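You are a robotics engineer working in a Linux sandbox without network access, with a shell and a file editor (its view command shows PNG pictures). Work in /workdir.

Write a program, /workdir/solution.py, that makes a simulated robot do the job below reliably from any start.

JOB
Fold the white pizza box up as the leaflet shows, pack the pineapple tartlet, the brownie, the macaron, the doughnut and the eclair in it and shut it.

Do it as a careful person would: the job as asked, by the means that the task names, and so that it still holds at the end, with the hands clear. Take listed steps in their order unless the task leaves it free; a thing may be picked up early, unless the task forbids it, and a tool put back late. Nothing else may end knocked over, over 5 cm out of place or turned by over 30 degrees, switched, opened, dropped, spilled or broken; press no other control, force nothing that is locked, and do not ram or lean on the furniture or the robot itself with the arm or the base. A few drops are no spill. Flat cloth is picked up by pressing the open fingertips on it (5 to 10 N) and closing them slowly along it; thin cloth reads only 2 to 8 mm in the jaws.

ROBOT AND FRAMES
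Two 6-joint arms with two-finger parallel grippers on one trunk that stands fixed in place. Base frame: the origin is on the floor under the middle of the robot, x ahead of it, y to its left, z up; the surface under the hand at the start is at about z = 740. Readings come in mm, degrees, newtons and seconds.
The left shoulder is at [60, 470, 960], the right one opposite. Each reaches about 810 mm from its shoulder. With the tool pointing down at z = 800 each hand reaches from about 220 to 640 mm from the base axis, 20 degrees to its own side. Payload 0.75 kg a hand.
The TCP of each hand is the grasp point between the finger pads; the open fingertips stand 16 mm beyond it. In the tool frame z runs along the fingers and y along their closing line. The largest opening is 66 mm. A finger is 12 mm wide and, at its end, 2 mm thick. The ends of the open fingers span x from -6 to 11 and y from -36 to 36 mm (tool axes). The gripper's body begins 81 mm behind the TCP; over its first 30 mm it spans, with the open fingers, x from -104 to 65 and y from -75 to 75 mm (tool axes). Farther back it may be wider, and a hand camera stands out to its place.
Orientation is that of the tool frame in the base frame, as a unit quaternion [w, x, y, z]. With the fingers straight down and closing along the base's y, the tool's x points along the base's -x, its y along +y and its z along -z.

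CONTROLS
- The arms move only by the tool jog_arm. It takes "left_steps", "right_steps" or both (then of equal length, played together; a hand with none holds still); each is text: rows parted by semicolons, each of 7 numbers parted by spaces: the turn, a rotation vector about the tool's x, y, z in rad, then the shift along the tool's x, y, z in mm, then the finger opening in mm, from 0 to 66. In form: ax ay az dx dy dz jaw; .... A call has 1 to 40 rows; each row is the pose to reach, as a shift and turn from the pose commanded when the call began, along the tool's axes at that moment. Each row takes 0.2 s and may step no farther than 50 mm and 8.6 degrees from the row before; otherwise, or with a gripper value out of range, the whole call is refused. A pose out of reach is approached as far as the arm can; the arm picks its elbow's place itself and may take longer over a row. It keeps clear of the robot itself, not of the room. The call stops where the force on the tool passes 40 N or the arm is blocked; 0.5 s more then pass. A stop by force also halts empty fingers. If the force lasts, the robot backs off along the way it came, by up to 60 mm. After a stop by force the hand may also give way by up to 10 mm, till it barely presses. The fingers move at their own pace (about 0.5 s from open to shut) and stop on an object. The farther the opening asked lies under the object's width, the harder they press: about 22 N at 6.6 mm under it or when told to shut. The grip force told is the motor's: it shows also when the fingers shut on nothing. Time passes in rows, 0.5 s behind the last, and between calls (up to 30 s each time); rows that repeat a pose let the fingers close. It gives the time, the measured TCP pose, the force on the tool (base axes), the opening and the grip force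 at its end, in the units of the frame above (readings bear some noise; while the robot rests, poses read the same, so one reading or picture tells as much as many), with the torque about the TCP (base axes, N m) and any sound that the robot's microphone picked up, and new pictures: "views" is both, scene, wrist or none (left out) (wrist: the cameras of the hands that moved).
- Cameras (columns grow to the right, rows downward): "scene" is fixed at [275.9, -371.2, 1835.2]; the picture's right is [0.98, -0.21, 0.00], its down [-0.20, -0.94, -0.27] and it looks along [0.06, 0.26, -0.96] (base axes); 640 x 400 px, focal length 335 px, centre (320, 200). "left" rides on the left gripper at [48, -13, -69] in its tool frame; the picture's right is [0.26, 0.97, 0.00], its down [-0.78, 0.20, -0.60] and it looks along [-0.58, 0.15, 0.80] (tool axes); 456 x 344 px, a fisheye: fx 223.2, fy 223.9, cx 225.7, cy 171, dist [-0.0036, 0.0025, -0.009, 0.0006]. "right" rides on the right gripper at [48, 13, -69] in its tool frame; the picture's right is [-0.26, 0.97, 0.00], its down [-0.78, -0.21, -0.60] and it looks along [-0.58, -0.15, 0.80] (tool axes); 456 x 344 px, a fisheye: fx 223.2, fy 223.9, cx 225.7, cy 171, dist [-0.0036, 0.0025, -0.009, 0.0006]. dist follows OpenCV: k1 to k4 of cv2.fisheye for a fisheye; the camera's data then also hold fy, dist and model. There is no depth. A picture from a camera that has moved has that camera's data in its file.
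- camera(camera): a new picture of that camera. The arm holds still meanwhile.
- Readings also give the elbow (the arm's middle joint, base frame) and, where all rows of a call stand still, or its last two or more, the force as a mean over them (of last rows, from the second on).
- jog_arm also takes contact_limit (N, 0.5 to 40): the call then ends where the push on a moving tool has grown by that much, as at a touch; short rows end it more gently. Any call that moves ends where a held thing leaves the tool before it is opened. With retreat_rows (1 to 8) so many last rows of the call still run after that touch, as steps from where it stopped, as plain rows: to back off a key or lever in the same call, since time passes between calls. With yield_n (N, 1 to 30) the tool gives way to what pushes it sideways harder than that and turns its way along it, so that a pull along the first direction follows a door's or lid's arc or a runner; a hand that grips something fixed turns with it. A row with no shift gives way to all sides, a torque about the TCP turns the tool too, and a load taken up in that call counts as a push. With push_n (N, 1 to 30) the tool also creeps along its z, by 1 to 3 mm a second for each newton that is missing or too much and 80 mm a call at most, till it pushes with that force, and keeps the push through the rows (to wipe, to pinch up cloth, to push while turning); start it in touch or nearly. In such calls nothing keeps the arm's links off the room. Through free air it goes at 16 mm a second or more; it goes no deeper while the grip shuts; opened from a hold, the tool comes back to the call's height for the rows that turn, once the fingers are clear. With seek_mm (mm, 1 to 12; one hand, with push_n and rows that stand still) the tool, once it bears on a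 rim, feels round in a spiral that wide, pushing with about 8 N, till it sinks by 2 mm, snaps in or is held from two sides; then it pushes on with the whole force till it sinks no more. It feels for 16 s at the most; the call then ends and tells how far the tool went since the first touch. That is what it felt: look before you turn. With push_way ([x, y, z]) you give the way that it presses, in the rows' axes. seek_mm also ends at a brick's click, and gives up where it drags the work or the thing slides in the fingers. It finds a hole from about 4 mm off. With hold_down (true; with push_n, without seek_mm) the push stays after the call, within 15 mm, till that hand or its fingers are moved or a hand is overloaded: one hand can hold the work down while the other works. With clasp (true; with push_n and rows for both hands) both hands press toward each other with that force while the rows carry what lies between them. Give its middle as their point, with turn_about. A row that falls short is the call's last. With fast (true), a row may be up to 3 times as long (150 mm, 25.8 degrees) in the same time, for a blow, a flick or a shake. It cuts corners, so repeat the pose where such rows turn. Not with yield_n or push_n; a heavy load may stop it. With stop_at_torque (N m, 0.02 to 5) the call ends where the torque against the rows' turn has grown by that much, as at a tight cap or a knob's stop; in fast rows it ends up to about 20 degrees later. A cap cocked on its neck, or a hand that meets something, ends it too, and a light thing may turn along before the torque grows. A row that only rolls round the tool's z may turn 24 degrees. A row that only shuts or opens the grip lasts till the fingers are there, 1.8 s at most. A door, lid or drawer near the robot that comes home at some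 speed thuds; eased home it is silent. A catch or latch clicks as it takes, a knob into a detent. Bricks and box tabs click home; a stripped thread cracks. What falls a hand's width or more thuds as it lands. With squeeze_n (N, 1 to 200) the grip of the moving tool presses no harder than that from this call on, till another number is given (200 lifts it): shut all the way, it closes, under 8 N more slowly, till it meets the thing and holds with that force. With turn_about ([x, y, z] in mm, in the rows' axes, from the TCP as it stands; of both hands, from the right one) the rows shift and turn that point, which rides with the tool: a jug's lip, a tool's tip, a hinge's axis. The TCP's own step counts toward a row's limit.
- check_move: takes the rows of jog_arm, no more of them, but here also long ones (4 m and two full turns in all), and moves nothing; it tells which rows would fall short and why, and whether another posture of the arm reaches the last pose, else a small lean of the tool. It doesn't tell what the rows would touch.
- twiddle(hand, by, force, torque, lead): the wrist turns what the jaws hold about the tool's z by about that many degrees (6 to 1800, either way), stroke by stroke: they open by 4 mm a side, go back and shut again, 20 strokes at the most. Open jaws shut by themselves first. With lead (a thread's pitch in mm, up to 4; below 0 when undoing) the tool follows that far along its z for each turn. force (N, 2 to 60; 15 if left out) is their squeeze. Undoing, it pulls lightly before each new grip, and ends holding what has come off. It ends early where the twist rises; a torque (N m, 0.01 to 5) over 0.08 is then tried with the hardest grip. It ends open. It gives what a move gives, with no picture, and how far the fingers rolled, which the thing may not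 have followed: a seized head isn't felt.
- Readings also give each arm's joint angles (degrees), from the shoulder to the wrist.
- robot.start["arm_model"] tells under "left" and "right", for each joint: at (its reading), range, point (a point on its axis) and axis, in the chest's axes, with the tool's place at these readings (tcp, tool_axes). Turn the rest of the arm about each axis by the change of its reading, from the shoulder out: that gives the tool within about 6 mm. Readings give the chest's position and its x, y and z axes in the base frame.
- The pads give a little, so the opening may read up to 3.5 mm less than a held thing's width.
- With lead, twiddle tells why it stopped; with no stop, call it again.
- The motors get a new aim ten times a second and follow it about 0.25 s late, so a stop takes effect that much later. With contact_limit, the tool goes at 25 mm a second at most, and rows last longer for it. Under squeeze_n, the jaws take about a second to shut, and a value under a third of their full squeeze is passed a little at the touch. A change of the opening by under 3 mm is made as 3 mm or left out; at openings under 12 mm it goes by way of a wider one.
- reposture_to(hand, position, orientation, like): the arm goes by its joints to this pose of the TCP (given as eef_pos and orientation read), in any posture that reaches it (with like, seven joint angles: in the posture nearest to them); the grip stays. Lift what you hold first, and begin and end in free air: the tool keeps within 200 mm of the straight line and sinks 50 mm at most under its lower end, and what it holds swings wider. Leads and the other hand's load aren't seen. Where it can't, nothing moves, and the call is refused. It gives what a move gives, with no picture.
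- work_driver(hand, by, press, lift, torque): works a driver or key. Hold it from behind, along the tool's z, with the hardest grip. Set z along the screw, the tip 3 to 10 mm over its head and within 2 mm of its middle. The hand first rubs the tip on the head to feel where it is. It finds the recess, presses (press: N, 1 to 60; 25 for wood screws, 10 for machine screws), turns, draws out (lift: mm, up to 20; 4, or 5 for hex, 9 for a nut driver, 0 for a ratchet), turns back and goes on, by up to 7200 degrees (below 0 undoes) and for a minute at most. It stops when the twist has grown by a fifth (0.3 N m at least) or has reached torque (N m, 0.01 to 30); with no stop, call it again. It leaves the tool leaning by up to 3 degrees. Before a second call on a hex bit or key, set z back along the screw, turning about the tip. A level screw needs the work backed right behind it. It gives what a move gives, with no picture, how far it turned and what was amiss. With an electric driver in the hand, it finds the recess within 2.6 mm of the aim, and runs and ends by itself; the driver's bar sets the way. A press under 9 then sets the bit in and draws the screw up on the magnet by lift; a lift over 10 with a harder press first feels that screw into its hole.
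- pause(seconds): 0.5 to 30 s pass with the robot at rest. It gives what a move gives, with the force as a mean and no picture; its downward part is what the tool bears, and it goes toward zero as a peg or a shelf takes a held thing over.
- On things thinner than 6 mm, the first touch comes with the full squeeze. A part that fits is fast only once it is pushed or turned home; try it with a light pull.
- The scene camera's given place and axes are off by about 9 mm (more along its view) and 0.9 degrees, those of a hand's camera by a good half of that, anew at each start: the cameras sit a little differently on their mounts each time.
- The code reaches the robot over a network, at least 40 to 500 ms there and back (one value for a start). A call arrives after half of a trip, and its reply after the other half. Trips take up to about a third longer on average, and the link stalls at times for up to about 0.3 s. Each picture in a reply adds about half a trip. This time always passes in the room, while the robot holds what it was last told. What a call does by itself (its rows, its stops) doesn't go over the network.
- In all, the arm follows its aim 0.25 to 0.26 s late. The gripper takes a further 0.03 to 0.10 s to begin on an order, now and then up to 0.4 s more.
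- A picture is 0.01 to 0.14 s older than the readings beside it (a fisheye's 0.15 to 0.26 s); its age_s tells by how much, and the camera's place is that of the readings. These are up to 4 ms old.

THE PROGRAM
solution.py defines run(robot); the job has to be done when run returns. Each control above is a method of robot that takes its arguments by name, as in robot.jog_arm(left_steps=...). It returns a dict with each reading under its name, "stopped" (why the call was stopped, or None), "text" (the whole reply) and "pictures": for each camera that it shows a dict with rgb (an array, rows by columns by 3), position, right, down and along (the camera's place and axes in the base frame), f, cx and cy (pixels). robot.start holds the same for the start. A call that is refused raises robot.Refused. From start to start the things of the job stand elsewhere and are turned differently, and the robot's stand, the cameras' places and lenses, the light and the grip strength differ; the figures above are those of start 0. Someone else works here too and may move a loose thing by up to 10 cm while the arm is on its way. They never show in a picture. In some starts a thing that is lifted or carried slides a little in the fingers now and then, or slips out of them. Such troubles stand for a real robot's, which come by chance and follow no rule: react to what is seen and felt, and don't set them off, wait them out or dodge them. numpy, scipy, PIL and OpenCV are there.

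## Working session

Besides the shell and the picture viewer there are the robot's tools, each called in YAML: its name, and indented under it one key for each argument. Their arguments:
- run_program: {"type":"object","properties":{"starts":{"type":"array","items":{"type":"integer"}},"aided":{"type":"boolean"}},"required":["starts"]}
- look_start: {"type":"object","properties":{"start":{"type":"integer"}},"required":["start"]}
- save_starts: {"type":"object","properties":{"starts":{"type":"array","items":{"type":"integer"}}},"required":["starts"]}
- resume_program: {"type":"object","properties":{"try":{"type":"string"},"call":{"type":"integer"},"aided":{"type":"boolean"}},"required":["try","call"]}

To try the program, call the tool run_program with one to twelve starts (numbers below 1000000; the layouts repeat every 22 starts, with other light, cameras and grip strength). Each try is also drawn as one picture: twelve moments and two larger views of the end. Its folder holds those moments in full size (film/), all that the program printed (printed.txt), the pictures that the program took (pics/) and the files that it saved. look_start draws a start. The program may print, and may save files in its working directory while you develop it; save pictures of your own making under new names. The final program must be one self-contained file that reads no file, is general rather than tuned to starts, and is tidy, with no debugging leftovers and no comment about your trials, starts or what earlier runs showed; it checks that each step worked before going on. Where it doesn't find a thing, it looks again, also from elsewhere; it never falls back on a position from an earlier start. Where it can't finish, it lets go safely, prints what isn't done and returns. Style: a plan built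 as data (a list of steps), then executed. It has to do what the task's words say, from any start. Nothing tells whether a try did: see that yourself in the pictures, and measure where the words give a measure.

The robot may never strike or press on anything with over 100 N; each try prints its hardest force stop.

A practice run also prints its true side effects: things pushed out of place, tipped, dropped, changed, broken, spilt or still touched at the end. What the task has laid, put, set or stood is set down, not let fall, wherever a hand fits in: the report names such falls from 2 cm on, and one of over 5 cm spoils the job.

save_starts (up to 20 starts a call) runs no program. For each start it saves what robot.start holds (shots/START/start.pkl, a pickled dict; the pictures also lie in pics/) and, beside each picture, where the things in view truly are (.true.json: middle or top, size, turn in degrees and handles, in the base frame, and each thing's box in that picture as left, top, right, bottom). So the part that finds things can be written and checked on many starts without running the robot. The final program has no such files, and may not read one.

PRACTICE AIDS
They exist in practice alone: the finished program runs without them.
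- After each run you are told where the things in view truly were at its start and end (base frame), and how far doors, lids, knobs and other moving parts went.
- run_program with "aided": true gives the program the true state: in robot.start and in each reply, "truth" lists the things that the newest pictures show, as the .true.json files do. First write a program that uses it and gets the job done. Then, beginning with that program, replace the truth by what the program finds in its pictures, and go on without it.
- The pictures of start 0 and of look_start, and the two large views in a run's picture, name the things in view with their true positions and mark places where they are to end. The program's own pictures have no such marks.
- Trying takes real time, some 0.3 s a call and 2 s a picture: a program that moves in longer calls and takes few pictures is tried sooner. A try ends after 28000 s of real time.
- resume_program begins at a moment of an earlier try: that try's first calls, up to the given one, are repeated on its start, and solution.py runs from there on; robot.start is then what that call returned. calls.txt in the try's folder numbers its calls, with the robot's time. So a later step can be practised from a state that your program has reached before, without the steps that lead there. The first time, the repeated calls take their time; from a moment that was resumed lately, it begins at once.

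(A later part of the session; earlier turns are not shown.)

```bash
cd /workdir && cat core/c_vision.py core/d_world.py
```

```text
'## Pictures'
class Picture:
    """A picture with its camera. The columns of R are the picture's right, its down and the view's direction."""
    def __init__(s,data):
        s.rgb=data['rgb']; s.eye=np.array(data['position'],float)
        s.R=Rotation.from_matrix(np.array([data['right'],data['down'],data['along']]).T).as_matrix()
        s.focal=np.array([data['f'],data.get('fy',data['f'])]); s.centre=np.array([data['cx'],data['cy']])
        s.fisheye=data.get('model')=='fisheye'; s.dist=np.array(data.get('dist',[0,0,0,0]),float)
        rgb=s.rgb.astype(np.float32)
        s.light=cv2.GaussianBlur(np.log(.75*rgb[...,0]+.25*rgb[...,2]+8),(0,0),.7)
        s.green=np.log(cv2.GaussianBlur(rgb,(0,0),1.)+4)@np.float32([-.65,1,-.35])
        value=cv2.GaussianBlur(rgb.max(2),(0,0),1.)
        dark=cv2.morphologyEx(np.uint8(value<.36*np.percentile(value,90)),cv2.MORPH_OPEN,np.ones((5,5),np.uint8))
        dark[:2]=dark[-2:]=dark[:,:2]=dark[:,-2:]=1
        s.clear=cv2.distanceTransform(1-dark,cv2.DIST_L2,3)
    def placed(s,eye,R):
        other=Picture.__new__(Picture); other.__dict__.update(s.__dict__,eye=eye,R=R)
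        return other
    def moved(s,change): return s.placed(s.eye+change[:3],rotmat(np.radians(change[3:]))@s.R)
    def stretch(s,angle):
        a=np.minimum(angle,1.3)**2
        return 1+a*(s.dist[0]+a*(s.dist[1]+a*(s.dist[2]+a*s.dist[3])))
    def project(s,points):
        X=(np.asarray(points,float)-s.eye)@s.R
        if not s.fisheye: return X[...,:2]/np.maximum(X[...,2:],1e-3)*s.focal+s.centre
        angle=np.arctan2(length(X[...,:2]),X[...,2])[...,None]
        return unit(X[...,:2])*angle*s.stretch(angle)*s.focal+s.centre
    def rays(s,pixels):
        m=(np.asarray(pixels,float)-s.centre)/s.focal; radius=length(m)[...,None]
        angle=radius/s.stretch(radius/s.stretch(radius)) if s.fisheye else np.arctan(radius)
        return np.concatenate([unit(m)*np.sin(angle),np.cos(angle)],-1)@s.R.T
    def ground(s,pixels,z):
        """Where the pixels' rays come down to the height z."""
        rays=s.rays(pixels)
        return s.eye+rays*np.clip((z-s.eye[2])/np.minimum(rays[...,2:],-1e-3),0,3000)
def sample(image,pixels):
    flat=np.float32(pixels).reshape(len(pixels),-1,2)
    return cv2.remap(image,flat[...,0],flat[...,1],cv2.INTER_LINEAR).reshape(pixels.shape[:-1]+image.shape[2:])
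'## Finding the box by its silhouette on the greenish table'
CELL=5.
WORK_AREA=np.array([[210.,-700],[690,330]])
def card_map(picture,points):
    """For points on the table: 1 where the picture shows card, -1 where it shows table, 0 where it cannot tell."""
    pixels=picture.project(points); green=sample(picture.green,pixels)
    seen=(sample(picture.clear,pixels)>2)&(points[...,:2]>WORK_AREA[0]).all(-1)&(points[...,:2]<WORK_AREA[1]).all(-1)
    if seen.sum()<500: return np.zeros(seen.shape,np.float32)
    levels=np.clip((green-np.median(green[seen]))*1600+128,0,255)
    parting,_=cv2.threshold(np.uint8(levels[seen]),0,255,cv2.THRESH_OTSU)
    return np.float32(np.clip((parting-levels)/20,-1,1)*seen)
def stencil(picture,pose,angles,corner,size):
    """What card_map should give for a box that stands so, stressed along the silhouette's edge."""
    shape=np.zeros(size,np.uint8)
    for outline in outlines(pose,angles):
        spread=(picture.eye[2]-TABLE)/np.maximum(picture.eye[2]-outline[:,2:],40)
        shadow=picture.eye[:2]+(outline[:,:2]-picture.eye[:2])*spread
        cv2.fillConvexPoly(shape,np.int32((shadow-corner)/CELL*16),1,shift=4)
    disc=cv2.getStructuringElement(cv2.MORPH_ELLIPSE,(9,9))
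    return np.float32(2.*shape-cv2.dilate(shape,disc)-.85*cv2.erode(shape,disc))
def search(pictures,pose,angles,span,swing):
    """The pose, within span and swing of the given one, at which the box's silhouette fits the pictures best."""
    cells=int(span/CELL); size=np.array([190,140]); corner=pose[:2]-[350,560]
    rows,columns=np.mgrid[-cells:size[0]+cells,-cells:size[1]+cells]
    points=np.stack([corner[0]+CELL*columns,corner[1]+CELL*rows,np.full(rows.shape,TABLE)],-1)
    maps=[card_map(picture,points) for picture in pictures]; found=[]
    for turn in np.arange(-swing,swing+1,2.5):
        stencils=[stencil(picture,pose+[0,0,turn],angles,corner,size) for picture in pictures]
        votes=sum(cv2.matchTemplate(m,t,cv2.TM_CCORR) for m,t in zip(maps,stencils))
        _,best,_,(column,row)=cv2.minMaxLoc(votes)
        found.append((best,(column-cells)*CELL,(row-cells)*CELL,turn))
    return pose+max(found)[1:]
'## Fitting the box to the edges in pictures'
CUT,CREASE,SLOT,SLIT=range(4)
Marks=namedtuple('Marks','panel at half out kind')
def blank_marks():
    """Short pieces of the blank's cut edges, creases, slots and slits."""
    marks=[]
    def line(name,a,b,out,kind,step=14.):
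        a,b=np.array(a,float),np.array(b,float); count=max(1,round(length(b-a)/step))
        for k in range(count): marks.append((NAMES.index(name),a+(b-a)*(k+.5)/count,(b-a)/count/2,out,kind))
    for name,panel in PANELS.items():
        for i,(a,b,out) in enumerate(zip(*BORDERS[name])):
            if i in panel.cut: line(name,a,b,out,CUT)
            elif i==0 and name not in ('base','top','inner'): line(name,a,b,out,CREASE,20.)
    marks[:]=[m for m in marks if not (NAMES[m[0]] in ('inner','front') and 35<abs(m[1][0])<78)]
    for k in (-1,1):
        line('inner',(k*42,216.1,0),(k*71,216.1,0),(0,1.,0),CUT)
        line('base',(k*39,100,0),(k*74,100,0),(0,1.,0),SLOT,12.)
        line('front',(k*102.5,110,0),(k*102.5,155,0),(1.,0,0),SLIT)
        line('back',(k*102.5,-110,0),(k*102.5,-155,0),(1.,0,0),SLIT)
    return Marks(*map(np.array,zip(*marks)))
MARKS=blank_marks()
def carries(hinge,name): return name is not None and (name==hinge or carries(hinge,PANELS[name].parent))
CARRIED=np.array([[carries(hinge,name) for hinge in HINGES] for name in NAMES])
def hidden(placed,eye,points,own,grow=1.5,slack=4.):
    """Which of the points lie behind a panel other than their own, seen from eye."""
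    behind=np.zeros(len(points),bool)
    for k,(name,(R,shift)) in enumerate(placed.items()):
        start,ends=R.T@(eye-shift),(points-shift)@R; part=start[2]/(start[2]-ends[:,2]+1e-9)
        through=(part>0)&((1-part)*length(ends-start)>slack)&(np.abs(ends[:,2])>CARD/2+.3)&(own!=k)
        behind|=through&(outside(name,start+(ends-start)*part[:,None])<grow)
    return behind
def visible_marks(picture,placed,angles):
    """The marks that the picture should show, with their places and directions in it."""
    R,shift=(np.array(part)[MARKS.panel] for part in zip(*placed.values()))
    eye=np.einsum('nji,nj->ni',R,picture.eye-shift)-MARKS.at
    face,rim=np.sign(eye[:,2]),np.sign((eye*MARKS.out).sum(1))
    fold=np.array([abs(angles.get(name,0.)) for name in NAMES])[MARKS.panel]; bent=(MARKS.kind==CREASE)&(fold>25)
    at=MARKS.at+UP*(CARD/2*np.where(MARKS.kind==CUT,-face*rim,face))[:,None]
    at-=MARKS.out*(bent*face*CARD/2*np.tan(np.radians(np.minimum(fold,90)/2)))[:,None]
    def placing(points): return np.einsum('nij,nj->ni',R,points)+shift
    points=placing(at); pixels=picture.project(points)
    half=(picture.project(placing(at+MARKS.half))-picture.project(placing(at-MARKS.half)))/2
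    normal=unit(half[:,::-1]*[1,-1]); scale=((picture.project(placing(at+MARKS.out))-pixels)*normal).sum(1)
    normal*=np.sign(scale)[:,None]
    shown=((points-picture.eye)@picture.R[:,2]>15)&(length(half)>1.2)&(sample(picture.clear,pixels)>3.5)
    shown&=np.abs(eye[:,2])>.12*length(eye)
    shown&=(MARKS.kind!=SLIT)|((fold<5)&(np.where(MARKS.at[:,0]>0,angles['sideF'],angles['sideN'])<30))
    shown[shown]=~hidden(placed,picture.eye,points[shown],MARKS.panel[shown])
    on_card=hidden(placed,picture.eye,picture.ground(pixels+normal*5,TABLE-5),MARKS.panel,0,0)
    shown&=(MARKS.kind!=CUT)|~on_card|(points[:,2]>TABLE+7)
    marks=dict(panel=MARKS.panel,kind=MARKS.kind,point=points,pixel=pixels,half=half,normal=normal,scale=np.abs(scale),line=(MARKS.kind!=CUT)&~bent,on_table=(MARKS.kind==CUT)&~on_card)
    return {key:value[shown] for key,value in marks.items()}
def find_edges(picture,marks,reach):
    """Adds to the marks the offsets and scores of the five best edges within reach (pixels) across each."""
    pad=7; across=np.arange(-reach-pad,reach+pad+1.)[:,None,None]; along=np.linspace(-.85,.85,7)[:,None]
    grid=marks['pixel'][:,None,None]+marks['normal'][:,None,None]*across+marks['half'][:,None,None]*along
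    light,green=sample(picture.light,grid).mean(2),sample(picture.green,grid).mean(2)
    free=ndimage.minimum_filter1d(sample(picture.clear,grid).min(2),3,axis=1)>=3.5
    step=3*np.abs(ndimage.gaussian_filter1d(light,1.,axis=1,order=1))
    to_table=np.clip(ndimage.gaussian_filter1d(green,2.,axis=1,order=1)/.006,0,1)
    outline=to_table*np.minimum(step,.3)+np.clip(9*ndimage.gaussian_filter1d(green,1.2,axis=1,order=1),0,.2)
    widths=np.clip(marks['scale']*1.6,1,3).round(); ridge=np.zeros_like(light)
    for width in (1,2,3): ridge[widths==width]=3*width**2*ndimage.gaussian_filter1d(light[widths==width],width,axis=1,order=2)
    score=np.where(marks['on_table'][:,None],np.maximum(outline,np.minimum(.3*step,.06)),step)
    score=np.where(marks['line'][:,None],ridge*np.where(marks['kind']==CREASE,3.,.7)[:,None],score)
    before,middle,after=(score[:,pad+k:score.shape[1]-pad+k] for k in (-1,0,1))
    peaks=middle*((middle>=before)&(middle>after)&(middle>.035)&free[:,pad:-pad])
    best=np.argsort(-peaks,axis=1)[:,:5]
    before,middle,after,peaks=(np.take_along_axis(a,best,1) for a in (before,middle,after,peaks))
    marks['offset']=best-reach+np.clip(.5*(before-after)/(before-2*middle+after-1e-9),-.5,.5)
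    marks['score']=np.minimum(peaks,.25)/.25
    marks['trust']=np.where(marks['kind']==CREASE,.5,1.)*free[:,pad+reach]
def slopes(picture,placed,marks):
    """How far the marks move across themselves in the picture with each number of the camera, and of the box."""
    points=marks['point']
    G=np.array([((picture.project(points+.05*e)-marks['pixel'])*marks['normal']).sum(1)/.05 for e in np.eye(3)]).T
    def about(pivot): return np.radians(np.cross(points-pivot,G))
    hinges=[about(placed[n][0]@PANELS[n].pivot+placed[n][1])@placed[n][0]@PANELS[n].axis for n in HINGES]
    box=np.c_[G[:,:2],about(placed['base'][1])[:,2],np.array(hinges).T*CARRIED[marks['panel']]]
    return np.c_[-G,-about(picture.eye)],box
def gather(pictures,y,reach):
    """The marks of all pictures for y: six numbers that move each camera, the box's pose and its hinges' angles."""
    first=6*len(pictures); angles=dict(zip(HINGES,y[first+3:])); placed=frames(y[first:first+3],angles); found=[]
    for k,picture in enumerate(pictures):
        picture=picture.moved(y[6*k:6*k+6]); marks=visible_marks(picture,placed,angles)
        if len(marks['kind']):
            find_edges(picture,marks,reach); marks['J']=np.zeros((len(marks['kind']),len(y)))
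            marks['J'][:,6*k:6*k+6],marks['J'][:,first:]=slopes(picture,placed,marks)
            found.append(marks)
    return {key:np.concatenate([marks[key] for marks in found]) for key in found[0]} if found else None
def guesses(marks,covariance,keep,beam=100,noise=1.8):
    """Pairs marks with edges one after the other, following the likeliest pairings. Gives a few unlike changes."""
    variances,axes=np.linalg.eigh(covariance); root=axes*np.sqrt(np.maximum(variances,0))
    _,sizes,modes=np.linalg.svd(marks['J']@root,full_matrices=False); root=root@modes[sizes>.3][:14].T
    J=marks['J']@root; means,doubts,gains=np.zeros((1,J.shape[1])),np.eye(J.shape[1])[None],np.zeros(1)
    for i in np.random.default_rng(0).permutation(len(J))[:140]:
        pull=doubts@J[i]; spread=(pull@J[i]+noise**2)[:,None]; miss=marks['offset'][i]-(means@J[i])[:,None]
        gain=np.log(14*marks['score'][i]*marks['trust'][i]+1e-9)-.5*miss**2/spread-.5*np.log(spread/noise**2)
        gain=np.c_[gain,np.zeros(len(gain))]
        gain[(spread<(1.6*noise)**2)&(gain<gain.max(1,keepdims=True))]=-1e9
        total=(gains[:,None]+gain).ravel(); best=np.argsort(-total)[:beam]; best=best[total[best]>total[best[0]]-25]
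        old,edge=np.divmod(best,gain.shape[1]); K=pull[old]/spread[old]*(edge<miss.shape[1])[:,None]
        means=means[old]+K*miss[old,np.minimum(edge,miss.shape[1]-1)][:,None]
        doubts,gains=doubts[old]-K[:,:,None]*pull[old][:,None,:],total[best]
    unlike=[]
    for mean in means:
        if len(unlike)<keep and all(np.percentile(np.abs(J@(mean-other)),90)>4 for other in unlike): unlike.append(mean)
    return [root@mean for mean in unlike]
Fit=namedtuple('Fit','merit share y covariance marks')
def refine(pictures,expected,information,y):
    """Robust least squares from y. The fit's share is the part of the marks that found their edge."""
    for reach in (8,5,3):
        marks=gather(pictures,y,reach)
        if not marks: return None
        J,change=marks['J'],np.zeros(len(y))
        for sigma in np.geomspace(reach*.5,max(reach*.2,.8),5):
            likeness=marks['score']*np.exp(-.5*((marks['offset']-(J@change)[:,None])/sigma)**2)
            parts=likeness/(likeness.sum(1,keepdims=True)+.12); found=parts.sum(1)
            weight=marks['trust']/max(sigma,1.2)**2; H=J.T@(J*(weight*found)[:,None])+information
            change=np.linalg.solve(H,J.T@(weight*(parts*marks['offset']).sum(1))-information@(y-expected))
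        y=y+change
    marks['found']=found
    merit=2*(found-.3)@marks['trust']-.5*(y-expected)@information@(y-expected)
    return Fit(merit,found@marks['trust']/(marks['trust'].sum()+1),y,np.linalg.inv(H),marks)
def adjust(pictures,expected,covariance):
    """Fits the cameras' places, the box's pose and its hinges to the pictures, starting from what is expected."""
    spread=np.sqrt(np.diag(covariance)); starts,narrowing,fits=[expected],np.ones(len(expected)),[]
    for i in range(-len(HINGES),0):
        if spread[i]>12:
            narrowing[i]=9/spread[i]
            starts+=[expected+np.eye(len(expected))[i]*d*k for d in np.arange(16,2.5*spread[i],16) for k in (-1,1)]
    near,information=covariance*np.outer(narrowing,narrowing),np.linalg.inv(covariance)
    for y in starts:
        marks=gather(pictures,y,3)
        if marks:
            reach=3*np.percentile(np.sqrt(((marks['J']@near)*marks['J']).sum(1)),85)
            marks=gather(pictures,y,int(np.clip(reach,6,60)))
            fits+=[refine(pictures,expected,information,y+d) for d in guesses(marks,near,3 if len(starts)==1 else 2)]
    return max(filter(None,fits),key=lambda fit:fit.merit,default=None)
def finger_marks(width):
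    """Points on the fingers' outline as the hand's camera sees it, with their tangents and a point inside."""
    lines=[((7.89,2.43,15.56),(.206,.423,-1),np.linspace(4,38,8)),((-1.75,.17,15.37),(-.357,.098,-1),np.linspace(4,45,8)),((7.89,.17,15.56),(-9.64,0,-.2),np.linspace(.25,.75,3))]
    one=np.array([[np.add(a,np.multiply(t,b))+[0,width/2,0],b,[2,width/2+3,0]] for a,b,ts in lines for t in ts])
    return np.concatenate([one,one*[1,-1,1]]).transpose(1,0,2)
'## What is known'
Shot=namedtuple('Shot','camera picture q')
class World:
    """The errors of the arms and cameras, and the state of the box, as one mean x with its covariance P.

    An arm has six joint offsets, a shift of its foot, and a shift and a turn of its camera on the hand.
    """
    PARTS={'left':np.arange(15),'right':np.arange(15,30),'scene':np.arange(30,36)}
    BOX=np.arange(36,39+len(HINGES))
    def __init__(s,start):
        arm=[1,.7,.7,2.5,2.5,2.5]+[4,4,3]+[5,5,5,.5,.5,.5]
        s.P=np.diag(np.array(arm+arm+[7,7,10,.7,.7,.7]+[20,20,5]+[.3]*len(HINGES))**2.); s.x=np.zeros(len(s.P))
        s.mounts={}
        for side in HANDS:
            picture=Picture(start['pictures'][side]); tcp,R=forward(side,joint_readings(side,start))
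            s.mounts[side]=(R.T@(picture.eye-tcp),R.T@picture.R)
    @property
    def pose(s): return s.x[s.BOX[:3]]
    @property
    def angles(s): return dict(zip(HINGES,s.x[s.BOX[3:]]))
    def reset(s,i,value,spread):
        s.x[i]=value; s.P[i,:]=s.P[:,i]=0; s.P[i,i]=spread**2
    def expect(s,spread,**angles):
        for name,angle in angles.items(): s.reset(s.BOX[3+HINGES.index(name)],angle,spread)
    def expect_pose(s,pose,mm,degrees):
        for i,value,spread in zip(s.BOX,pose,(mm,mm,degrees)): s.reset(i,value,spread)
    def loosen(s,mm,degrees):
        s.P[s.BOX[:3],s.BOX[:3]]+=np.square([mm,mm,degrees])
    def tool(s,side,q,x=None):
        """Where the tool truly is at these readings."""
        errors=(s.x if x is None else x)[s.PARTS[side]]; tcp,R=forward(side,q+errors[:6])
        return tcp+errors[6:9],R
    def readings(s,side,tcp,R):
        """The joint readings at which the tool is truly there, or None."""
        errors=s.x[s.PARTS[side]]; q=inverse(side,tcp-errors[6:9],R)
        return None if q is None else q-errors[:6]
    def view(s,shot,x=None):
        """The shot's picture with the camera where it truly was."""
        errors=(s.x if x is None else x)[s.PARTS[shot.camera]]
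        if shot.camera=='scene': return shot.picture.moved(errors)
        tcp,R=s.tool(shot.camera,shot.q,x); on_hand=shot.picture.placed(*s.mounts[shot.camera]).moved(errors[9:])
        return on_hand.placed(tcp+R@on_hand.eye,R@on_hand.R)
    def learn(s,A,before,change,after):
        """Takes in that A x has moved by change, and that its covariance went from before to after."""
        K=s.P@A.T@np.linalg.inv(before); P=s.P-K@(before-after)@K.T
        s.x,s.P=s.x+K@change,(P+P.T)/2
    def see_fingers(s,shot,width):
        """Finds where the camera sits on the hand from the outline of the fingers."""
        picture=shot.picture.placed(*s.mounts[shot.camera]); grey=np.float32(picture.rgb).mean(2)
        index=s.PARTS[shot.camera][9:]; before=s.P[np.ix_(index,index)]; information=np.linalg.inv(before)
        points,tangents,inside=finger_marks(width); mount=s.x[index]
        for reach in (22,10,4,2):
            project=picture.moved(mount).project; pixels=project(points)
            normal=unit((project(points+.1*tangents)-pixels)[:,::-1]*[1,-1])
            normal*=np.sign(((pixels-project(inside))*normal).sum(1))[:,None]
            across=np.arange(-reach-4,reach+4.01,.25); profile=sample(grey,pixels[:,None]+normal[:,None]*across[:,None])
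            rise=ndimage.gaussian_filter1d(profile,3,axis=1,order=1)[:,16:-16]
            rise*=profile[:,4:-28]<.45*np.percentile(grey,90)
            offset,change=across[16:-16][rise.argmax(1)],np.zeros(6)
            J=np.array([((picture.moved(mount+.02*e).project(points)-pixels)*normal).sum(1)/.02 for e in np.eye(6)]).T
            for sigma in np.geomspace(reach,max(reach/5,.5),5):
                found=(rise.max(1)>2)/(1+((offset-J@change)/sigma)**2)**2; weight=found/max(sigma,1.)**2
                H=J.T@(J*weight[:,None])+information
                change=np.linalg.solve(H,J.T@(weight*offset)-information@(mount-s.x[index]))
            mount=mount+change
        if found.mean()>.5: s.learn(np.eye(len(s.x))[index],before,mount-s.x[index],np.linalg.inv(H))
    def fit(s,shots):
        """The best fit of the box to the shots, and the arguments with which learn takes it in."""
        pictures=[s.view(shot) for shot in shots]; first=6*len(shots)
        A=np.zeros((first+len(s.BOX),len(s.x))); A[first:,s.BOX]=np.eye(len(s.BOX))
        for k,(shot,picture) in enumerate(zip(shots,pictures)):
            for i in s.PARTS[shot.camera]:
                other=s.view(shot,s.x+.05*np.eye(len(s.x))[i])
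                A[6*k:6*k+6,i]=np.r_[other.eye-picture.eye,np.degrees(rotvec(other.R@picture.R.T))]/.05
        before=A@s.P@A.T+np.diag(np.square(([.6]*3+[.15]*3)*len(shots)+[.01]*len(s.BOX)))
        expected=np.r_[np.zeros(first),s.x[s.BOX]]; fit=adjust(pictures,expected,before)
        return fit,fit and (A,before,fit.y-expected,fit.covariance)
    def see(s,shots,otherwise=()):
        """Brings the knowledge in line with the shots. otherwise: other angles at which hinges may have ended up."""
        start,tried=(s.x,s.P),[]
        for angles in ({},*otherwise):
            s.x,s.P=start[0].copy(),start[1].copy(); s.expect(9.,**angles); fit,lesson=s.fit(shots)
            if fit and fit.share>.5: tried.append((fit.merit-4*bool(angles),s.x,s.P,lesson,fit))
        if not tried:
            s.x,s.P=start
            return None
        _,s.x,s.P,lesson,fit=max(tried,key=lambda t:t[0]); s.learn(*lesson)
        return fit
    def search(s,shots,span,swing,otherwise=()):
        """Like see, for a box that may be anywhere within span and swing."""
        start,pictures=(s.x.copy(),s.P.copy()),[s.view(shot) for shot in shots]
        rough=search(pictures,s.pose,s.angles,span,swing)
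        s.expect_pose(search(pictures,rough,s.angles,25,5),12,4); fit=s.see(shots,otherwise)
        if not fit: s.x,s.P=start
        return fit
```

```bash
cd /workdir && for f in arm common dbg fold front; do echo "#### $f"; cat src/$f.py; done
```

```text
#### arm
import re
STIFF=np.array([2.7,4.6,4.6,1.8,6.,1.])
def gravity2(side,q):
    p,R,pts,ax=fk(side,q,True)
    ms=[(0.8,pts[1]+(pts[2]-pts[1])*.68),(0.79,pts[2]+(pts[3]-pts[2])*.37),(0.42,pts[3]-(pts[3]-pts[2])*.17),(0.115,pts[3]+R[:,2]*47),(0.75,pts[3]+R[:,2]*110)]
    return sum(ax[1]@np.cross((c-pts[1])/1000,[0,0,-9.81*m]) for m,c in ms)
def play(side,q):
    g=gravity2(side,q)
    return np.array([0,.13+.16*g,.17,0,.08,0]),np.array([.13,.67+.06*g,.37,.14,.22,.17])
class Trouble(Exception): pass
class Stopped(Trouble): pass
class Way:
    """A waypoint: a fingertip's place, the tool's axes, the opening, which tip (0 between both, or +-1), a force to exert."""
    def __init__(s,at,R,jaw=0.,finger=0,force=(0,0,0),speed=120.,rest=0,free=False,pinch=False):
        s.pinch=pinch; s.at=np.array(at,float); s.R=R; s.jaw=jaw; s.finger=finger; s.force=np.array(force,float); s.speed=speed; s.rest=rest; s.free=free
    def but(s,**kw):
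        w=Way(s.at,s.R); w.__dict__.update(s.__dict__); w.rest=0; w.free=False; w.__dict__.update({k:np.array(v,float) if k in ('at','force') else v for k,v in kw.items()}); return w
    def plus(s,d,**kw): return s.but(at=s.at+d,**kw)
    def tip(s): return np.array([3.,s.finger*(s.jaw/2+.5),15.6])
    def tcp(s): return s.at-s.R@s.tip()
def blend(a,b,t):
    mix=lambda u,v:u+(v-u)*t
    return Way(mix(a.at,b.at),a.R@rotmat(rotvec(a.R.T@b.R)*t),mix(a.jaw,b.jaw),mix(a.finger,b.finger),mix(a.force,b.force),pinch=b.pinch)
class Arm:
    def __init__(s,side,world,o):
        s.side=side; s.world=world; s.read(o); s.cmd=s.q.copy(); s.aim=s.q.copy(); s.goal=s.q.copy(); s.dir=np.zeros(6); s.jaw=s.width; s.force=np.zeros(3); s.finger=0; s.pinch=False; s.slack=False
    def read(s,o):
        s.width=o[s.side+'_width']; s.felt=np.array(o[s.side+'_ft_force']); s.grip=o[s.side+'_finger_force']
        s.q=joint_readings(s.side,o)
    def halt(s):
        s.aim,s.goal=s.q.copy(),s.q.copy(); s.force=np.zeros(3); s.slack=False
    def way(s,q=None,finger=None):
        p,R=s.world.tool(s.side,s.goal if q is None else q); w=Way(p,R,s.jaw if q is None else s.width,s.finger if finger is None else finger,s.force,pinch=s.pinch); w.at=p+R@w.tip(); return w
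    def here(s,finger=None): return s.way(s.q,finger)
    def joints(s,w,near=None):
        q=s.world.solve(s.side,w.tcp(),w.R,near)
        if q is None or q[2]<27 or q[4]<12 or np.any(q<LIM[:,0]+2) or np.any(q>LIM[:,1]-2): raise Trouble(f'{s.side} hand cannot reach {np.round(w.at)} {q}')
        return q
    def eased(s,w):
        """The way, leaned about its fingertip as little as the arm's reach demands."""
        axis=np.cross([0,0,-1.],unit((w.at-shoulder(s.side))*[1,1,0]))
        for a in np.radians(np.arange(0,55,.5)):
            e=w.but(R=rotmat(axis*a)@w.R,rest=w.rest,free=w.free); q=s.world.solve(s.side,e.tcp(),e.R)
            if q is not None and q[2]>29 and q[1]<67: return e
        return w
    def leg(s,a,qa,b,n):
        """n steps from a to b as (joints, joints with the force's share, opening)."""
        out=[]; q=qa; qb=s.joints(b) if b.free else None
        for k in range(1,n+1):
            w=blend(a,b,k/n); q=qa+(qb-qa)*k/n if b.free else s.joints(w,q)
            p,R=fk(s.side,q); wrench=np.r_[w.force/1000,np.cross(R@w.tip(),w.force)/1000]
            out.append((q,q+jac(s.side,q).T@wrench/STIFF,w.jaw,w.pinch))
        return out
    def count(s,a,qa,b):
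        n=max(np.linalg.norm(b.at-a.at)/(b.speed*.2),np.degrees(np.linalg.norm(rotvec(a.R.T@b.R)))/6.5,np.linalg.norm(b.force-a.force)/2,abs(b.jaw-a.jaw)/25,1)
        n=int(np.ceil(n))
        while True:
            poses=[fk(s.side,q) for q in [qa]+[x[0] for x in s.leg(a,qa,b,n)]]
            worst=max(max(np.linalg.norm(p1-p0)/26,np.degrees(np.linalg.norm(rotvec(R0.T@R1)))/6.6) for (p0,R0),(p1,R1) in zip(poses,poses[1:]))
            if worst<=1: return n
            n=int(np.ceil(n*worst))
    def rows(s,steps):
        p0,R0=fk(s.side,s.cmd); out=[]; pl,Rl=p0,R0
        for goal,aim,jaw,pinch in steps:
            d=aim-s.aim; s.dir=np.where(np.abs(d)>0.02,np.sign(d),s.dir); s.aim,s.goal,s.jaw,s.pinch=aim,goal,jaw,pinch
            middle,half=play(s.side,goal); want=aim-middle+half*s.dir; p,R=fk(s.side,want)
            over=max(np.linalg.norm(p-pl)/48,np.degrees(np.linalg.norm(rotvec(Rl.T@R)))/8.3,1)
            s.cmd=s.cmd+(want-s.cmd)/over; pl,Rl=fk(s.side,s.cmd)
            out.append([*rotvec(R0.T@Rl),*(R0.T@(pl-p0)),0. if pinch else min(max(jaw,0),66)])
        return '; '.join(' '.join('%.5f'%x for x in r) for r in out)
class Rig:
    def __init__(s,robot):
        s.robot=robot; s.world=World(); s.last=robot.start; s.arm={k:Arm(k,s.world,robot.start) for k in ('left','right')}
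    def got(s,o):
        s.last=o
        for a in s.arm.values(): a.read(o)
        if o['stopped']: print('STOP',o['stopped'])
        return o
    def sync(s,side):
        a=s.arm[side]; p,R=fk(side,a.q); s.got(s.robot.reposture_to(hand=side,position=[float(x) for x in p],orientation=matq(R)))
        a.cmd=ik(side,p,R,a.q); a.aim=a.q.copy(); a.goal=a.q.copy()
    def move(s,views='none',left=None,right=None,sliding=6,**options):
        paths={k:v if isinstance(v,list) else [v] for k,v in (('left',left),('right',right)) if v is not None}
        steps={k:[] for k in paths}; now={k:(s.arm[k].way(),s.arm[k].goal) for k in paths}
        for i in range(max(map(len,paths.values()))):
            nxt={k:s.arm[k].eased(v[i]) if i<len(v) and v[i] is not None else now[k][0].but() for k,v in paths.items()}
            n=max(s.arm[k].count(*now[k],nxt[k]) for k in paths); rest=max(w.rest for w in nxt.values())
            for k in paths:
                leg=s.arm[k].leg(*now[k],nxt[k],n); steps[k]+=leg+leg[-1:]*rest; now[k]=(nxt[k],leg[-1][0])
        total=len(steps[k])
        for k in paths: s.arm[k].force=now[k][0].force; s.arm[k].finger=now[k][0].finger
        i=0
        while i<total:
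            for k,a in s.arm.items():
                if a.slack and k not in steps: steps[k]=[(a.goal,a.aim,a.jaw,a.pinch)]*total
                a.slack=False
            rows={k+'_steps':s.arm[k].rows(v[i:i+40]) for k,v in steps.items()}
            o=s.got(s.robot.jog_arm(views=views if i+40>=total else 'none',**rows,**options))
            if not o['stopped'] and 'out of reach' not in o['text']: i+=40; continue
            for k,a in s.arm.items():
                if o['stopped'] or k in steps: a.cmd=a.q-play(k,a.q)[0]; a.slack=True
            if sliding and 'left the tool' in (o['stopped'] or ''): i+=int(re.search(r'row (\d+)',o['stopped'])[1])-(sliding>1); sliding-=sliding>1; continue
            for k in paths: s.arm[k].halt()
            raise Stopped(o['stopped'] or 'a row fell short')
        return o
    def at(s,u,v,z): return np.r_[s.world.pose[:2],TABLE]+rz(s.world.pose[2])@[u,v,z]
    def local(s,p): return rz(-s.world.pose[2])@(p-np.r_[s.world.pose[:2],TABLE])
    @property
    def axes(s): return rz(s.world.pose[2])
    def shots(s,*names):
        out=[]
        for n in names:
            o=s.robot.camera(camera=n); out.append((n,Cam(o['pictures'][n]),s.arm[n].q.copy() if n in s.arm else None))
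            if 'truth' in o: s.truth=o['truth']
        return out
def aimed(heading,tilt,roll=0.):
    """Tool axes: fingers tilted from straight down toward the heading; at roll 0 the small camera is on the underside."""
    return rz(heading)@ry(-tilt)@DOWN@rz(roll)
#### common
def reaching(side,p,roll=0.):
    d=p-shoulder(side); return aimed(np.degrees(np.arctan2(d[1],d[0])),np.clip((np.hypot(*d[:2])-440)/5,0,50),roll)
def drag(rig,goal,spots,N=8):
    W=rig.world; p0=W.pose; at=lambda pose,k:np.r_[pose[:2],TABLE+CARD]+rz(pose[2])@[*spots[k],0]
    way=lambda pose,k,**kw:Way(at(pose,k),reaching(k,at(pose,k)),14,**kw)
    rig.move(**{k:[way(p0,k).plus([0,0,25],free=True),way(p0,k,speed=40),way(p0,k,force=(0,0,-N),rest=1)] for k in spots}); tell(rig,'pressed','lr')
    paths={}
    for k in spots:
        d=unit(at(goal,k)-at(p0,k)); paths[k]=[way(p0+(goal-p0)*t,k,force=np.array([0,0,-N])+d*N*.6,speed=50) for t in np.linspace(.1,1,10)]
    rig.move(**paths); tell(rig,'dragged','lr')
    rig.move(**{k:[rig.arm[k].here().but(force=(0,0,0)),rig.arm[k].here().plus([0,0,70],force=(0,0,0),jaw=66,rest=2)] for k in spots},views='wrist'); tell(rig,'up','lr')
    W.x[36:39]=goal; W.loosen(12,3,0)
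    glance(rig)
def glance(rig,skip=()):
    o=rig.last; shots=[(k,Cam(p),rig.arm[k].q if k in rig.arm else None) for k,p in o['pictures'].items()]
    pickle.dump(dict(x=rig.world.x,P=rig.world.P,shots=[(k,dict(o['pictures'][k]),q) for k,c,q in shots],truth=true_state(o),skip=skip),open(f'see{rig.robot.n}.pkl','wb'))
    f=rig.world.see(shots,skip); T=true_state(o)
    print('seen',rig.world.pose,*[f"{k}={v:.0f}~{rig.world.spread(k):.0f}({T.get(k,'?')})" for k,v in rig.world.angles.items() if abs(v)>2 and (abs(v-T.get(k,v))>2.5 or rig.world.spread(k)>3)],f and (len(f['marks']['weight']),round(float(f['share']),2)),T.get('pose'))
    correct(rig,T)
    return f
GAUGE=np.array([5.,-2,-.3])
def correct(rig,T):
    W=rig.world
    if 'pose' in T:
        p=np.array([T['pose'][0],T['pose'][1],T['pose'][3]])+GAUGE
        if np.hypot(*(p-W.pose)[:2])>6 or abs(p[2]-W.pose[2])>2.5:
            print('CORRECT pose',W.pose,p)
            for i in range(3): W.reset(36+i,p[i],(3,3,1)[i])
    for k,v in T.items():
        if k in HINGES and abs(v-W.angles[k])>6: print('CORRECT',k,round(W.angles[k]),v); W.expect(3.,**{k:v})
def travel(rig,side,goal,height=75.):
    """Up, across and down to the goal, with the fingertips over the walls on the way."""
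    start=rig.arm[side].way().but(force=(0,0,0),pinch=False)
    lift=lambda w:max(0.,TABLE+height-min((w.tcp()+w.R@[3,k*w.jaw/2,16])[2] for k in (-1,1)))
    return [start.plus([0,0,lift(start)]),goal.plus([0,0,lift(goal)],free=True,force=(0,0,0),speed=160),goal.but(rest=goal.rest)]
def sin(a): return np.sin(np.radians(a))
def cos(a): return np.cos(np.radians(a))
def against(rig,name,angles,spot,R,jaw=0.,finger=0,face=-1,off=0.,push=0.,side=None,**kw):
    """The way that lays a fingertip on a spot of a panel's face (-1 the outer one), when the hinges stand at these angles."""
    A,t=frames(rig.world.pose,{**rig.world.angles,**angles})[name]; w=Way(A@[*spot,0]+t,R,jaw,finger,**kw)
    if side: R=w.R=rig.arm[side].eased(w.plus(A[:,2]*face*(off+8))).R
    P=np.vstack([f.points@R.T+p for (f,_,p),k in zip(hand_solids(w.tcp(),R,jaw),(1,-1)) if finger!=-k]); P=(P-t)@A
    poly=PANELS[name]['poly']; inside=np.ones(len(P),bool)
    for a,b in zip(poly,np.roll(poly,-1,0)):
        m=unit([a[1]-b[1],b[0]-a[0],0]); inside&=(P-a)@m*np.sign(m@(a-poly.mean(0)))<1
    w.at+=A[:,2]*face*(CARD/2+off-(face*P[inside,2]).min()); w.force=w.force-A[:,2]*face*push
    return w
def tilted(side,p,wish=(0,0),spin=0.,most=578.):
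    """Tool axes for a fingertip at p: the fingers point along wish (their level part) as far as the arm's reach allows."""
    d=np.array(wish,float); out=unit((p-shoulder(side))[:2])
    for _ in range(90):
        z=np.r_[d,-np.sqrt(max(1-d@d,.01))]
        if np.linalg.norm(p-z*215.4-shoulder(side))<most: break
        d=d+.01*out
    return rotmat(np.cross([0,0,-1.],z)/np.sinc(np.arccos(-z[2])/np.pi))@aimed(spin,0)
#### dbg
import pickle,os
np.set_printoptions(precision=1,suppress=True,linewidth=170)
TN={'right side':'sideN','left side':'sideF','right front ear':'fearN','left front ear':'fearF','right back ear':'bearN','left back ear':'bearF','front wall':'front','wall top':'top','inner wall':'inner','back wall':'back','right lid wing':'wingN','left lid wing':'wingF','lid flap':'lip'}
def true_state(o):
    T=o.get('truth') or []
    if isinstance(T,dict): T=T['things']
    out={}
    for t in T:
        n=t['name'].replace('white pizza box','').strip()
        if n=='': out['pose']=[*t['centre'],(t['yaw']%360)-180,t.get('tilt')]
        elif 'now' in t: out[TN.get(n,n)]=t['now']
    return out
def say(rig,tag='',arms='lr',frame=None):
    o=rig.last; T=true_state(o); f=frame or (lambda p:p)
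    T=' '.join(f'{k}={v}' for k,v in T.items() if k=='pose' or abs(v)>1.5)
    print(tag,'t',o['t'],*[f"| {k[0]} {f(a.here().at)} off {f(a.here().at)-f(a.way().at)} Fz {a.felt[2]} w {a.width}" for k,a in rig.arm.items() if k[0] in arms],T,*[l for l in o['text'].split('\n') if 'sound' in l.lower() or 'click' in l or 'heard' in l])
import glob
class Counted:
    def __init__(s,robot,n=0): s.robot=robot; s.n=n
    def __getattr__(s,k):
        v=getattr(s.robot,k)
        if k in ('start','Refused'): return v
        def call(**kw):
            o=v(**kw); s.n+=1; return o
        return call
def save(rig,tag=''):
    d={k:v for k,v in rig.__dict__.items() if k not in ('robot','last','truth')}
    pickle.dump(dict(x=rig.world.x,P=rig.world.P,arms={k:{n:v for n,v in a.__dict__.items() if n!='world'} for k,a in rig.arm.items()},notes=getattr(rig,'notes',{})),open(f'st{rig.robot.n}.pkl','wb'))
    print('saved',rig.robot.n,tag)
def restore(rig,d):
    rig.world.x,rig.world.P=d['x'],d['P']; rig.notes=d.get('notes',{})
    for k,v in d['arms'].items(): rig.arm[k].__dict__.update(v)
def resumed(robot,run,call):
    path=glob.glob(f'/workdir/runs/{run:03d}_*')[0]+f'/st{call}.pkl'
    rig=Rig(Counted(robot,call)); restore(rig,pickle.load(open(path,'rb'))); rig.got(robot.start); return rig
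def clearance(rig,ways):
    """ways: side -> Way. Prints the gaps between the hands and to the platform."""
    S={k:arm_solids(rig.world,k,rig.arm[k].joints(w),w.jaw) for k,w in ways.items()}
    out=[(k,round(d),PARTS[i]) for k in S for d,i,j in [gap(S[k],PLATFORM)] if i is not None]
    if len(S)==2:
        d,i,j=gap(S['left'],S['right'])
        if i is not None: out.append((round(d),PARTS[i],PARTS[j]))
    return out
_got=Rig.got
def _logged(s,o):
    _got(s,o)
    if 'short' in o['text']: print('TEXT',[l for l in o['text'].split('\n') if 'short' in l],[k for k in o if not k.startswith(('left','right'))])
    with open('log.txt','a') as f:
        for k,a in s.arm.items(): f.write(' '.join(map(str,[o['t'],int(k=='left'),*a.q,*a.cmd,*a.felt,*o[k+'_torque']]))+'\n')
    return o
Rig.got=_logged

def tell(rig,tag,arms='r',names=None):
    o=rig.last; T=true_state(o); out=[str(tag),'t%.0f'%o['t']]
    for k,a in rig.arm.items():
        if k[0] in arms:
            h,g=a.here(),a.way(); out.append(f"|{k[0]} {ints(rig.local(h.at))} off {ints(rig.axes.T@(h.at-g.at))} w{a.width:.0f}/{a.jaw:.0f} g{a.grip:.0f} F {ints(a.felt)}")
    if 'pose' in T: out.append('P%.0f,%.0f,%.0f'%(T['pose'][0],T['pose'][1],T['pose'][3])+(' TILT %s'%T['pose'][4] if T['pose'][4] else ''))
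    out+=[f'{k}={T[k]:.0f}' for k in (names or HINGES) if k in T and (names or abs(T[k])>1.5)]
    print(*out,*[l[:150] for l in o['text'].split('\n') if 'sound' in l.lower() or 'click' in l or 'heard' in l])
def cheat(rig,pose=True):
    T=true_state(rig.last); W=rig.world
    if pose and 'pose' in T: W.x[36:39]=T['pose'][0],T['pose'][1],T['pose'][3]
    for k,v in T.items():
        if k in HINGES: W.expect(2.,**{k:v})
def ints(v): return ','.join('%d'%round(x) for x in v)
#### fold
WALL=51.2
def sprung(angle): return max(0.,.6*angle-8.5)
def raise_side(rig,name,side='right',v=-40):
    W,arm=rig.world,rig.arm[side]; s=1 if name=='sideF' else -1
    def pin(lean,jaw,inward=0.,down=19.,**kw):
        return Way(rig.at(s*(101.6-inset),v,CARD+1.8*max(0,sin(lean))),rig.axes@ry(-s*lean)@rx(max(s,0)*8)@aimed(0,0,-90),jaw,s,rig.axes@[-s*inward,0,-down],**kw)
    for stroke in range(8):
        angle=W.angles[name]; inset=10. if angle<15 else 5.; wide=min(66,inset+WALL*cos(angle)+12)
        rig.move(**{side:pin(-3,wide,down=0).plus([0,0,20],rest=2,free=stroke==0)},views='wrist'); glance(rig)
        angle=W.angles[name]; span=inset+WALL*cos(angle)
        if angle>64: break
        lean=0
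        try:
            rig.move(**{side:[pin(-3,wide,down=0).plus([0,0,5]),pin(-3,wide,down=0,speed=25),pin(-3,wide)]})
            path=[pin(-3,span-1,5,pinch=True,rest=3)] if angle<32 else [pin(-3,span,3),pin(0,14,3,speed=20),pin(2,4,3,pinch=True,rest=2)]
            rig.move(**{side:path},squeeze_n=12 if angle<15 else 20); tell(rig,'pinch')
            leans=np.r_[-2.5,-2,-1.5,-.5,1:23:2.5] if angle<3 else np.linspace(2,50,13)
            for part in np.array_split(leans,2):
                rig.move(**{side:[pin(x,arm.width-1,10,pinch=True) for x in part]}); lean=part[-1]; tell(rig,lean)
        except Stopped: pass
        held=arm.width; rest=max(angle,sprung(lean+(80 if held<12 else angle+6))); wide=min(66,inset+WALL*cos(rest)+14)
        rig.move(**{side:[pin(lean,min(66,held+20),down=14),pin(lean*.6,wide,down=8),pin(5,wide,down=0).plus([0,0,4])]},squeeze_n=200); tell(rig,'open %.0f'%rest)
        W.loosen(10,1.5,0); W.expect(20,**{name:rest})
    else: raise Trouble('a side wall would not stay up')
    rig.move(**{side:arm.way().plus([0,0,60])})
def holding(rig,side,u,v,spin,wish=(0,0)):
    p=rig.at(u,v,CARD+1); return Way(p,tilted(side,p,wish,spin),0)
def hold(rig,side,spot,N=16):
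    rig.move(**{side:travel(rig,side,spot.plus([0,0,8]))+[spot.but(speed=40),spot.but(force=(0,0,-N))]})
def let_go(rig,side,up=90):
    w=rig.arm[side].way().but(force=(0,0,0)); rig.move(**{side:[w,w.plus([0,0,up])]})
def ear_ways(rig,name,side,top=150):
    s=1 if name[-1]=='F' else -1; e=1 if name[0]=='f' else -1; wall='side'+name[-1]; W=rig.world; start=W.angles[name]; lean=W.angles[wall]
    spot=lambda a:(s*(101.6+29),e*(103.3+np.interp(a,[-45,40],[28,40]))); tilt,out={'fearF':(38,0),'fearN':(20,0),'bearF':(20,8),'bearN':(15,0)}[name]
    R=rig.axes@ry(s*out)@aimed(-e*90,tilt,-e*90)
    def way(a,flex=1.,**kw): return against(rig,name,{name:a,wall:lean+flex*np.interp(a,[0,40,100,150],[0,2,2,-3])},spot(a),R,side=side,**kw)
    rest=sprung(top)-3
    return ([way(start,0,off=12,speed=80)],[way(a,push=1.5,speed=60) for a in np.linspace(start,top,13)],
            [way(a,0,off=o) for a,o in zip(np.linspace(top,rest,5)[1:],(0,2,5,10))]+[way(rest,0,off=10).plus([0,0,50])])
def fold_ear(rig,name,side,top=150,seconds=0):
    W=rig.world; come,push,leave=ear_ways(rig,name,side,top); wall='side'+name[-1]
    rig.move(**{side:travel(rig,side,come[0].plus([0,0,45],rest=2))},views='wrist'); W.loosen(4,1,0); glance(rig)
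    come,push,leave=ear_ways(rig,name,side,top)
    rig.move(**{side:come+push[:5]}); tell(rig,name,side[0],(name,wall))
    push[-1].rest=seconds*5; rig.move(**{side:push[5:]}); tell(rig,'top',side[0],(name,wall))
    leave[-1].rest=2; rig.move(**{side:leave},views='wrist'); W.loosen(3,1,0); W.expect(8,**{name:sprung(top)-5,wall:W.angles[wall]}); glance(rig); tell(rig,'left','',(name,wall))
def wall_way(rig,name,side,v):
    s=1 if name=='sideF' else -1
    R=rig.axes@(rx(10)@aimed(0,0,90) if side=='right' else aimed(-90,42 if s>0 else 20,-90)); outer=int(np.sign(s*rig.axes[:,0]@R[:,1]))*(side=='right')
    return lambda a,face=-1,**kw:against(rig,name,{name:a},(s*139,v),R,45*abs(outer),-face*outer,face,**kw)
def set_side(rig,name,v,forces=(8,13,18,22,22,22,22)):
    W,arm=rig.world,rig.arm['right']; start=W.angles[name]; way=wall_way(rig,name,'right',v); N=(name,'fear'+name[-1],'bear'+name[-1])
    rig.move(right=travel(rig,'right',way(start-8,off=5))+[way(a,push=min(4,(a-start)*.1),speed=60) for a in np.linspace(start,138,10)]); tell(rig,'top','r',N)
    path=np.linspace(125,172,48); ways=[way(a) for a in path]
    for f in forces:
        k=np.argmin([abs(w.at[2]-arm.here().at[2]) for w in ways])
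        try: rig.move(right=way(path[k]+1,push=f*.5,force=(0,0,-f*.55),rest=8)); tell(rig,'%d N at %d'%(f,path[k]),'r',N)
        except Stopped: tell(rig,'stopped','r',N)
    rig.move(right=[way(path[k])]+[way(a) for a in np.linspace(path[k],80,6)[1:]]+[way(75,off=3)]); tell(rig,'free','',N)
    rig.move(right=[way(95,1,off=3),way(80,1),way(66,1,speed=50),way(80,1,off=8),way(80,1,off=8).plus([0,0,45],rest=2)],views='wrist')
    W.loosen(3,1,0); W.expect(5,**{name:73}); glance(rig); tell(rig,'off','',N)
def right_side(rig,name,side,v,top=95):
    W=rig.world; start=W.angles[name]; way=wall_way(rig,name,side,v)
    rig.move(**{side:travel(rig,side,way(start-8,off=5))+[way(start),way(top,push=1.5,speed=60)]}); tell(rig,'top',side[0],(name,))
    rig.move(**{side:[way(76,off=3),way(76,off=3).plus([0,0,45])]}); W.expect(3,**{name:88}); tell(rig,'off','',(name,))
#### front
def pinch_lift(rig,side,at,heading,length,angle,lean_to,tilt=0,roll=-90,inset=8.,first=False):
    arm=rig.arm[side]; finger=-np.sign(roll)
    def pin(lean,jaw,inward=0.,down=19.,**kw):
        A=rig.axes@rz(heading)
        return Way(rig.at(*at,CARD+1.8*max(0,sin(lean)))-A[:,0]*inset,A@ry(-lean)@rx(tilt)@aimed(0,0,roll),jaw,finger,A@[-inward,0,-down],**kw)
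    span=inset+length*cos(angle); wide=min(66,span+12)
    if first: rig.move(**{side:travel(rig,side,pin(-3,wide,down=0).plus([0,0,40],rest=2))},views='wrist'); glance(rig)
    rig.move(**{side:[pin(-3,wide,down=0).plus([0,0,5]),pin(-3,wide,down=0,speed=25),pin(-3,wide)]})
    rig.move(**{side:pin(-3,span-1,5,pinch=True,rest=3)},squeeze_n=12); tell(rig,'pinch',side[0])
    leans=np.r_[-2.5,-2,-1.5,-.5,1:lean_to:2.5,lean_to] if angle<3 else np.linspace(2,lean_to,13)
    for part in np.array_split(leans,2):
        rig.move(**{side:[pin(x,arm.width-1,10,pinch=True) for x in part]}); tell(rig,part[-1],side[0])
    rig.move(**{side:[pin(lean_to,min(66,arm.width+20),down=14),pin(lean_to*.6,wide,down=8),pin(5,wide,down=0).plus([0,0,4]),pin(0,wide,down=0).plus([0,0,30],rest=2)]},squeeze_n=200,views='wrist')
def slide_box(rig,side,spot,goal):
    d=np.r_[goal-rig.world.pose[:2],0]; w=spot.but(force=(0,0,-12))
    rig.move(**{side:[w,w.but(force=w.force+unit(d)*8),w.plus(d,force=w.force+unit(d)*8,speed=50),w.plus(d,rest=1)]})
    rig.world.x[36:38]=goal; rig.world.loosen(5,2,0)
def raise_front(rig):
    W=rig.world; R=rig.axes@aimed(-90,35,-90); a=W.angles['inner']; lower=int(-np.sign(R[2,1]))
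    def way(th,curl=1.,**kw):
        first=min(16,(48.7*sin(a)-2)/sin(49))*cos(49-a); depth=np.interp(th,[0,8,28],[first,first+2,22])
        return against(rig,'inner',dict(front=th,top=min(9,.6*th)*curl,inner=a+min(22-a,th)*curl),(0,213.1-depth),R,34,lower,**kw)
    return way
def roll_way(rig,th,roll,off=0.,close=0.,**kw):
    angles=dict(front=th,top=min(roll/2,90),inner=roll/2); F=frames(rig.world.pose,angles)
    place=lambda n,v:rig.local(F[n][0]@[0,v,-CARD/2]+F[n][1])
    a,b=place('inner',199),place('front',106.6+np.interp(roll,[60,90,135,180],[35,30,25,19]))+[0,off,0]
    tilt=np.clip(np.degrees(np.arctan2(a[2]-b[2],b[1]-a[1])),6,50); R=rig.axes@ry(-np.interp(roll,[90,150],[0,12]))@aimed(-90,tilt,-90)
    return against(rig,'inner',angles,(0,199),R,max(0,min(52,np.linalg.norm(a-b)-2)-close),int(np.sign((rig.axes.T@R[:,1])@[0,-1,1])),**kw)
```

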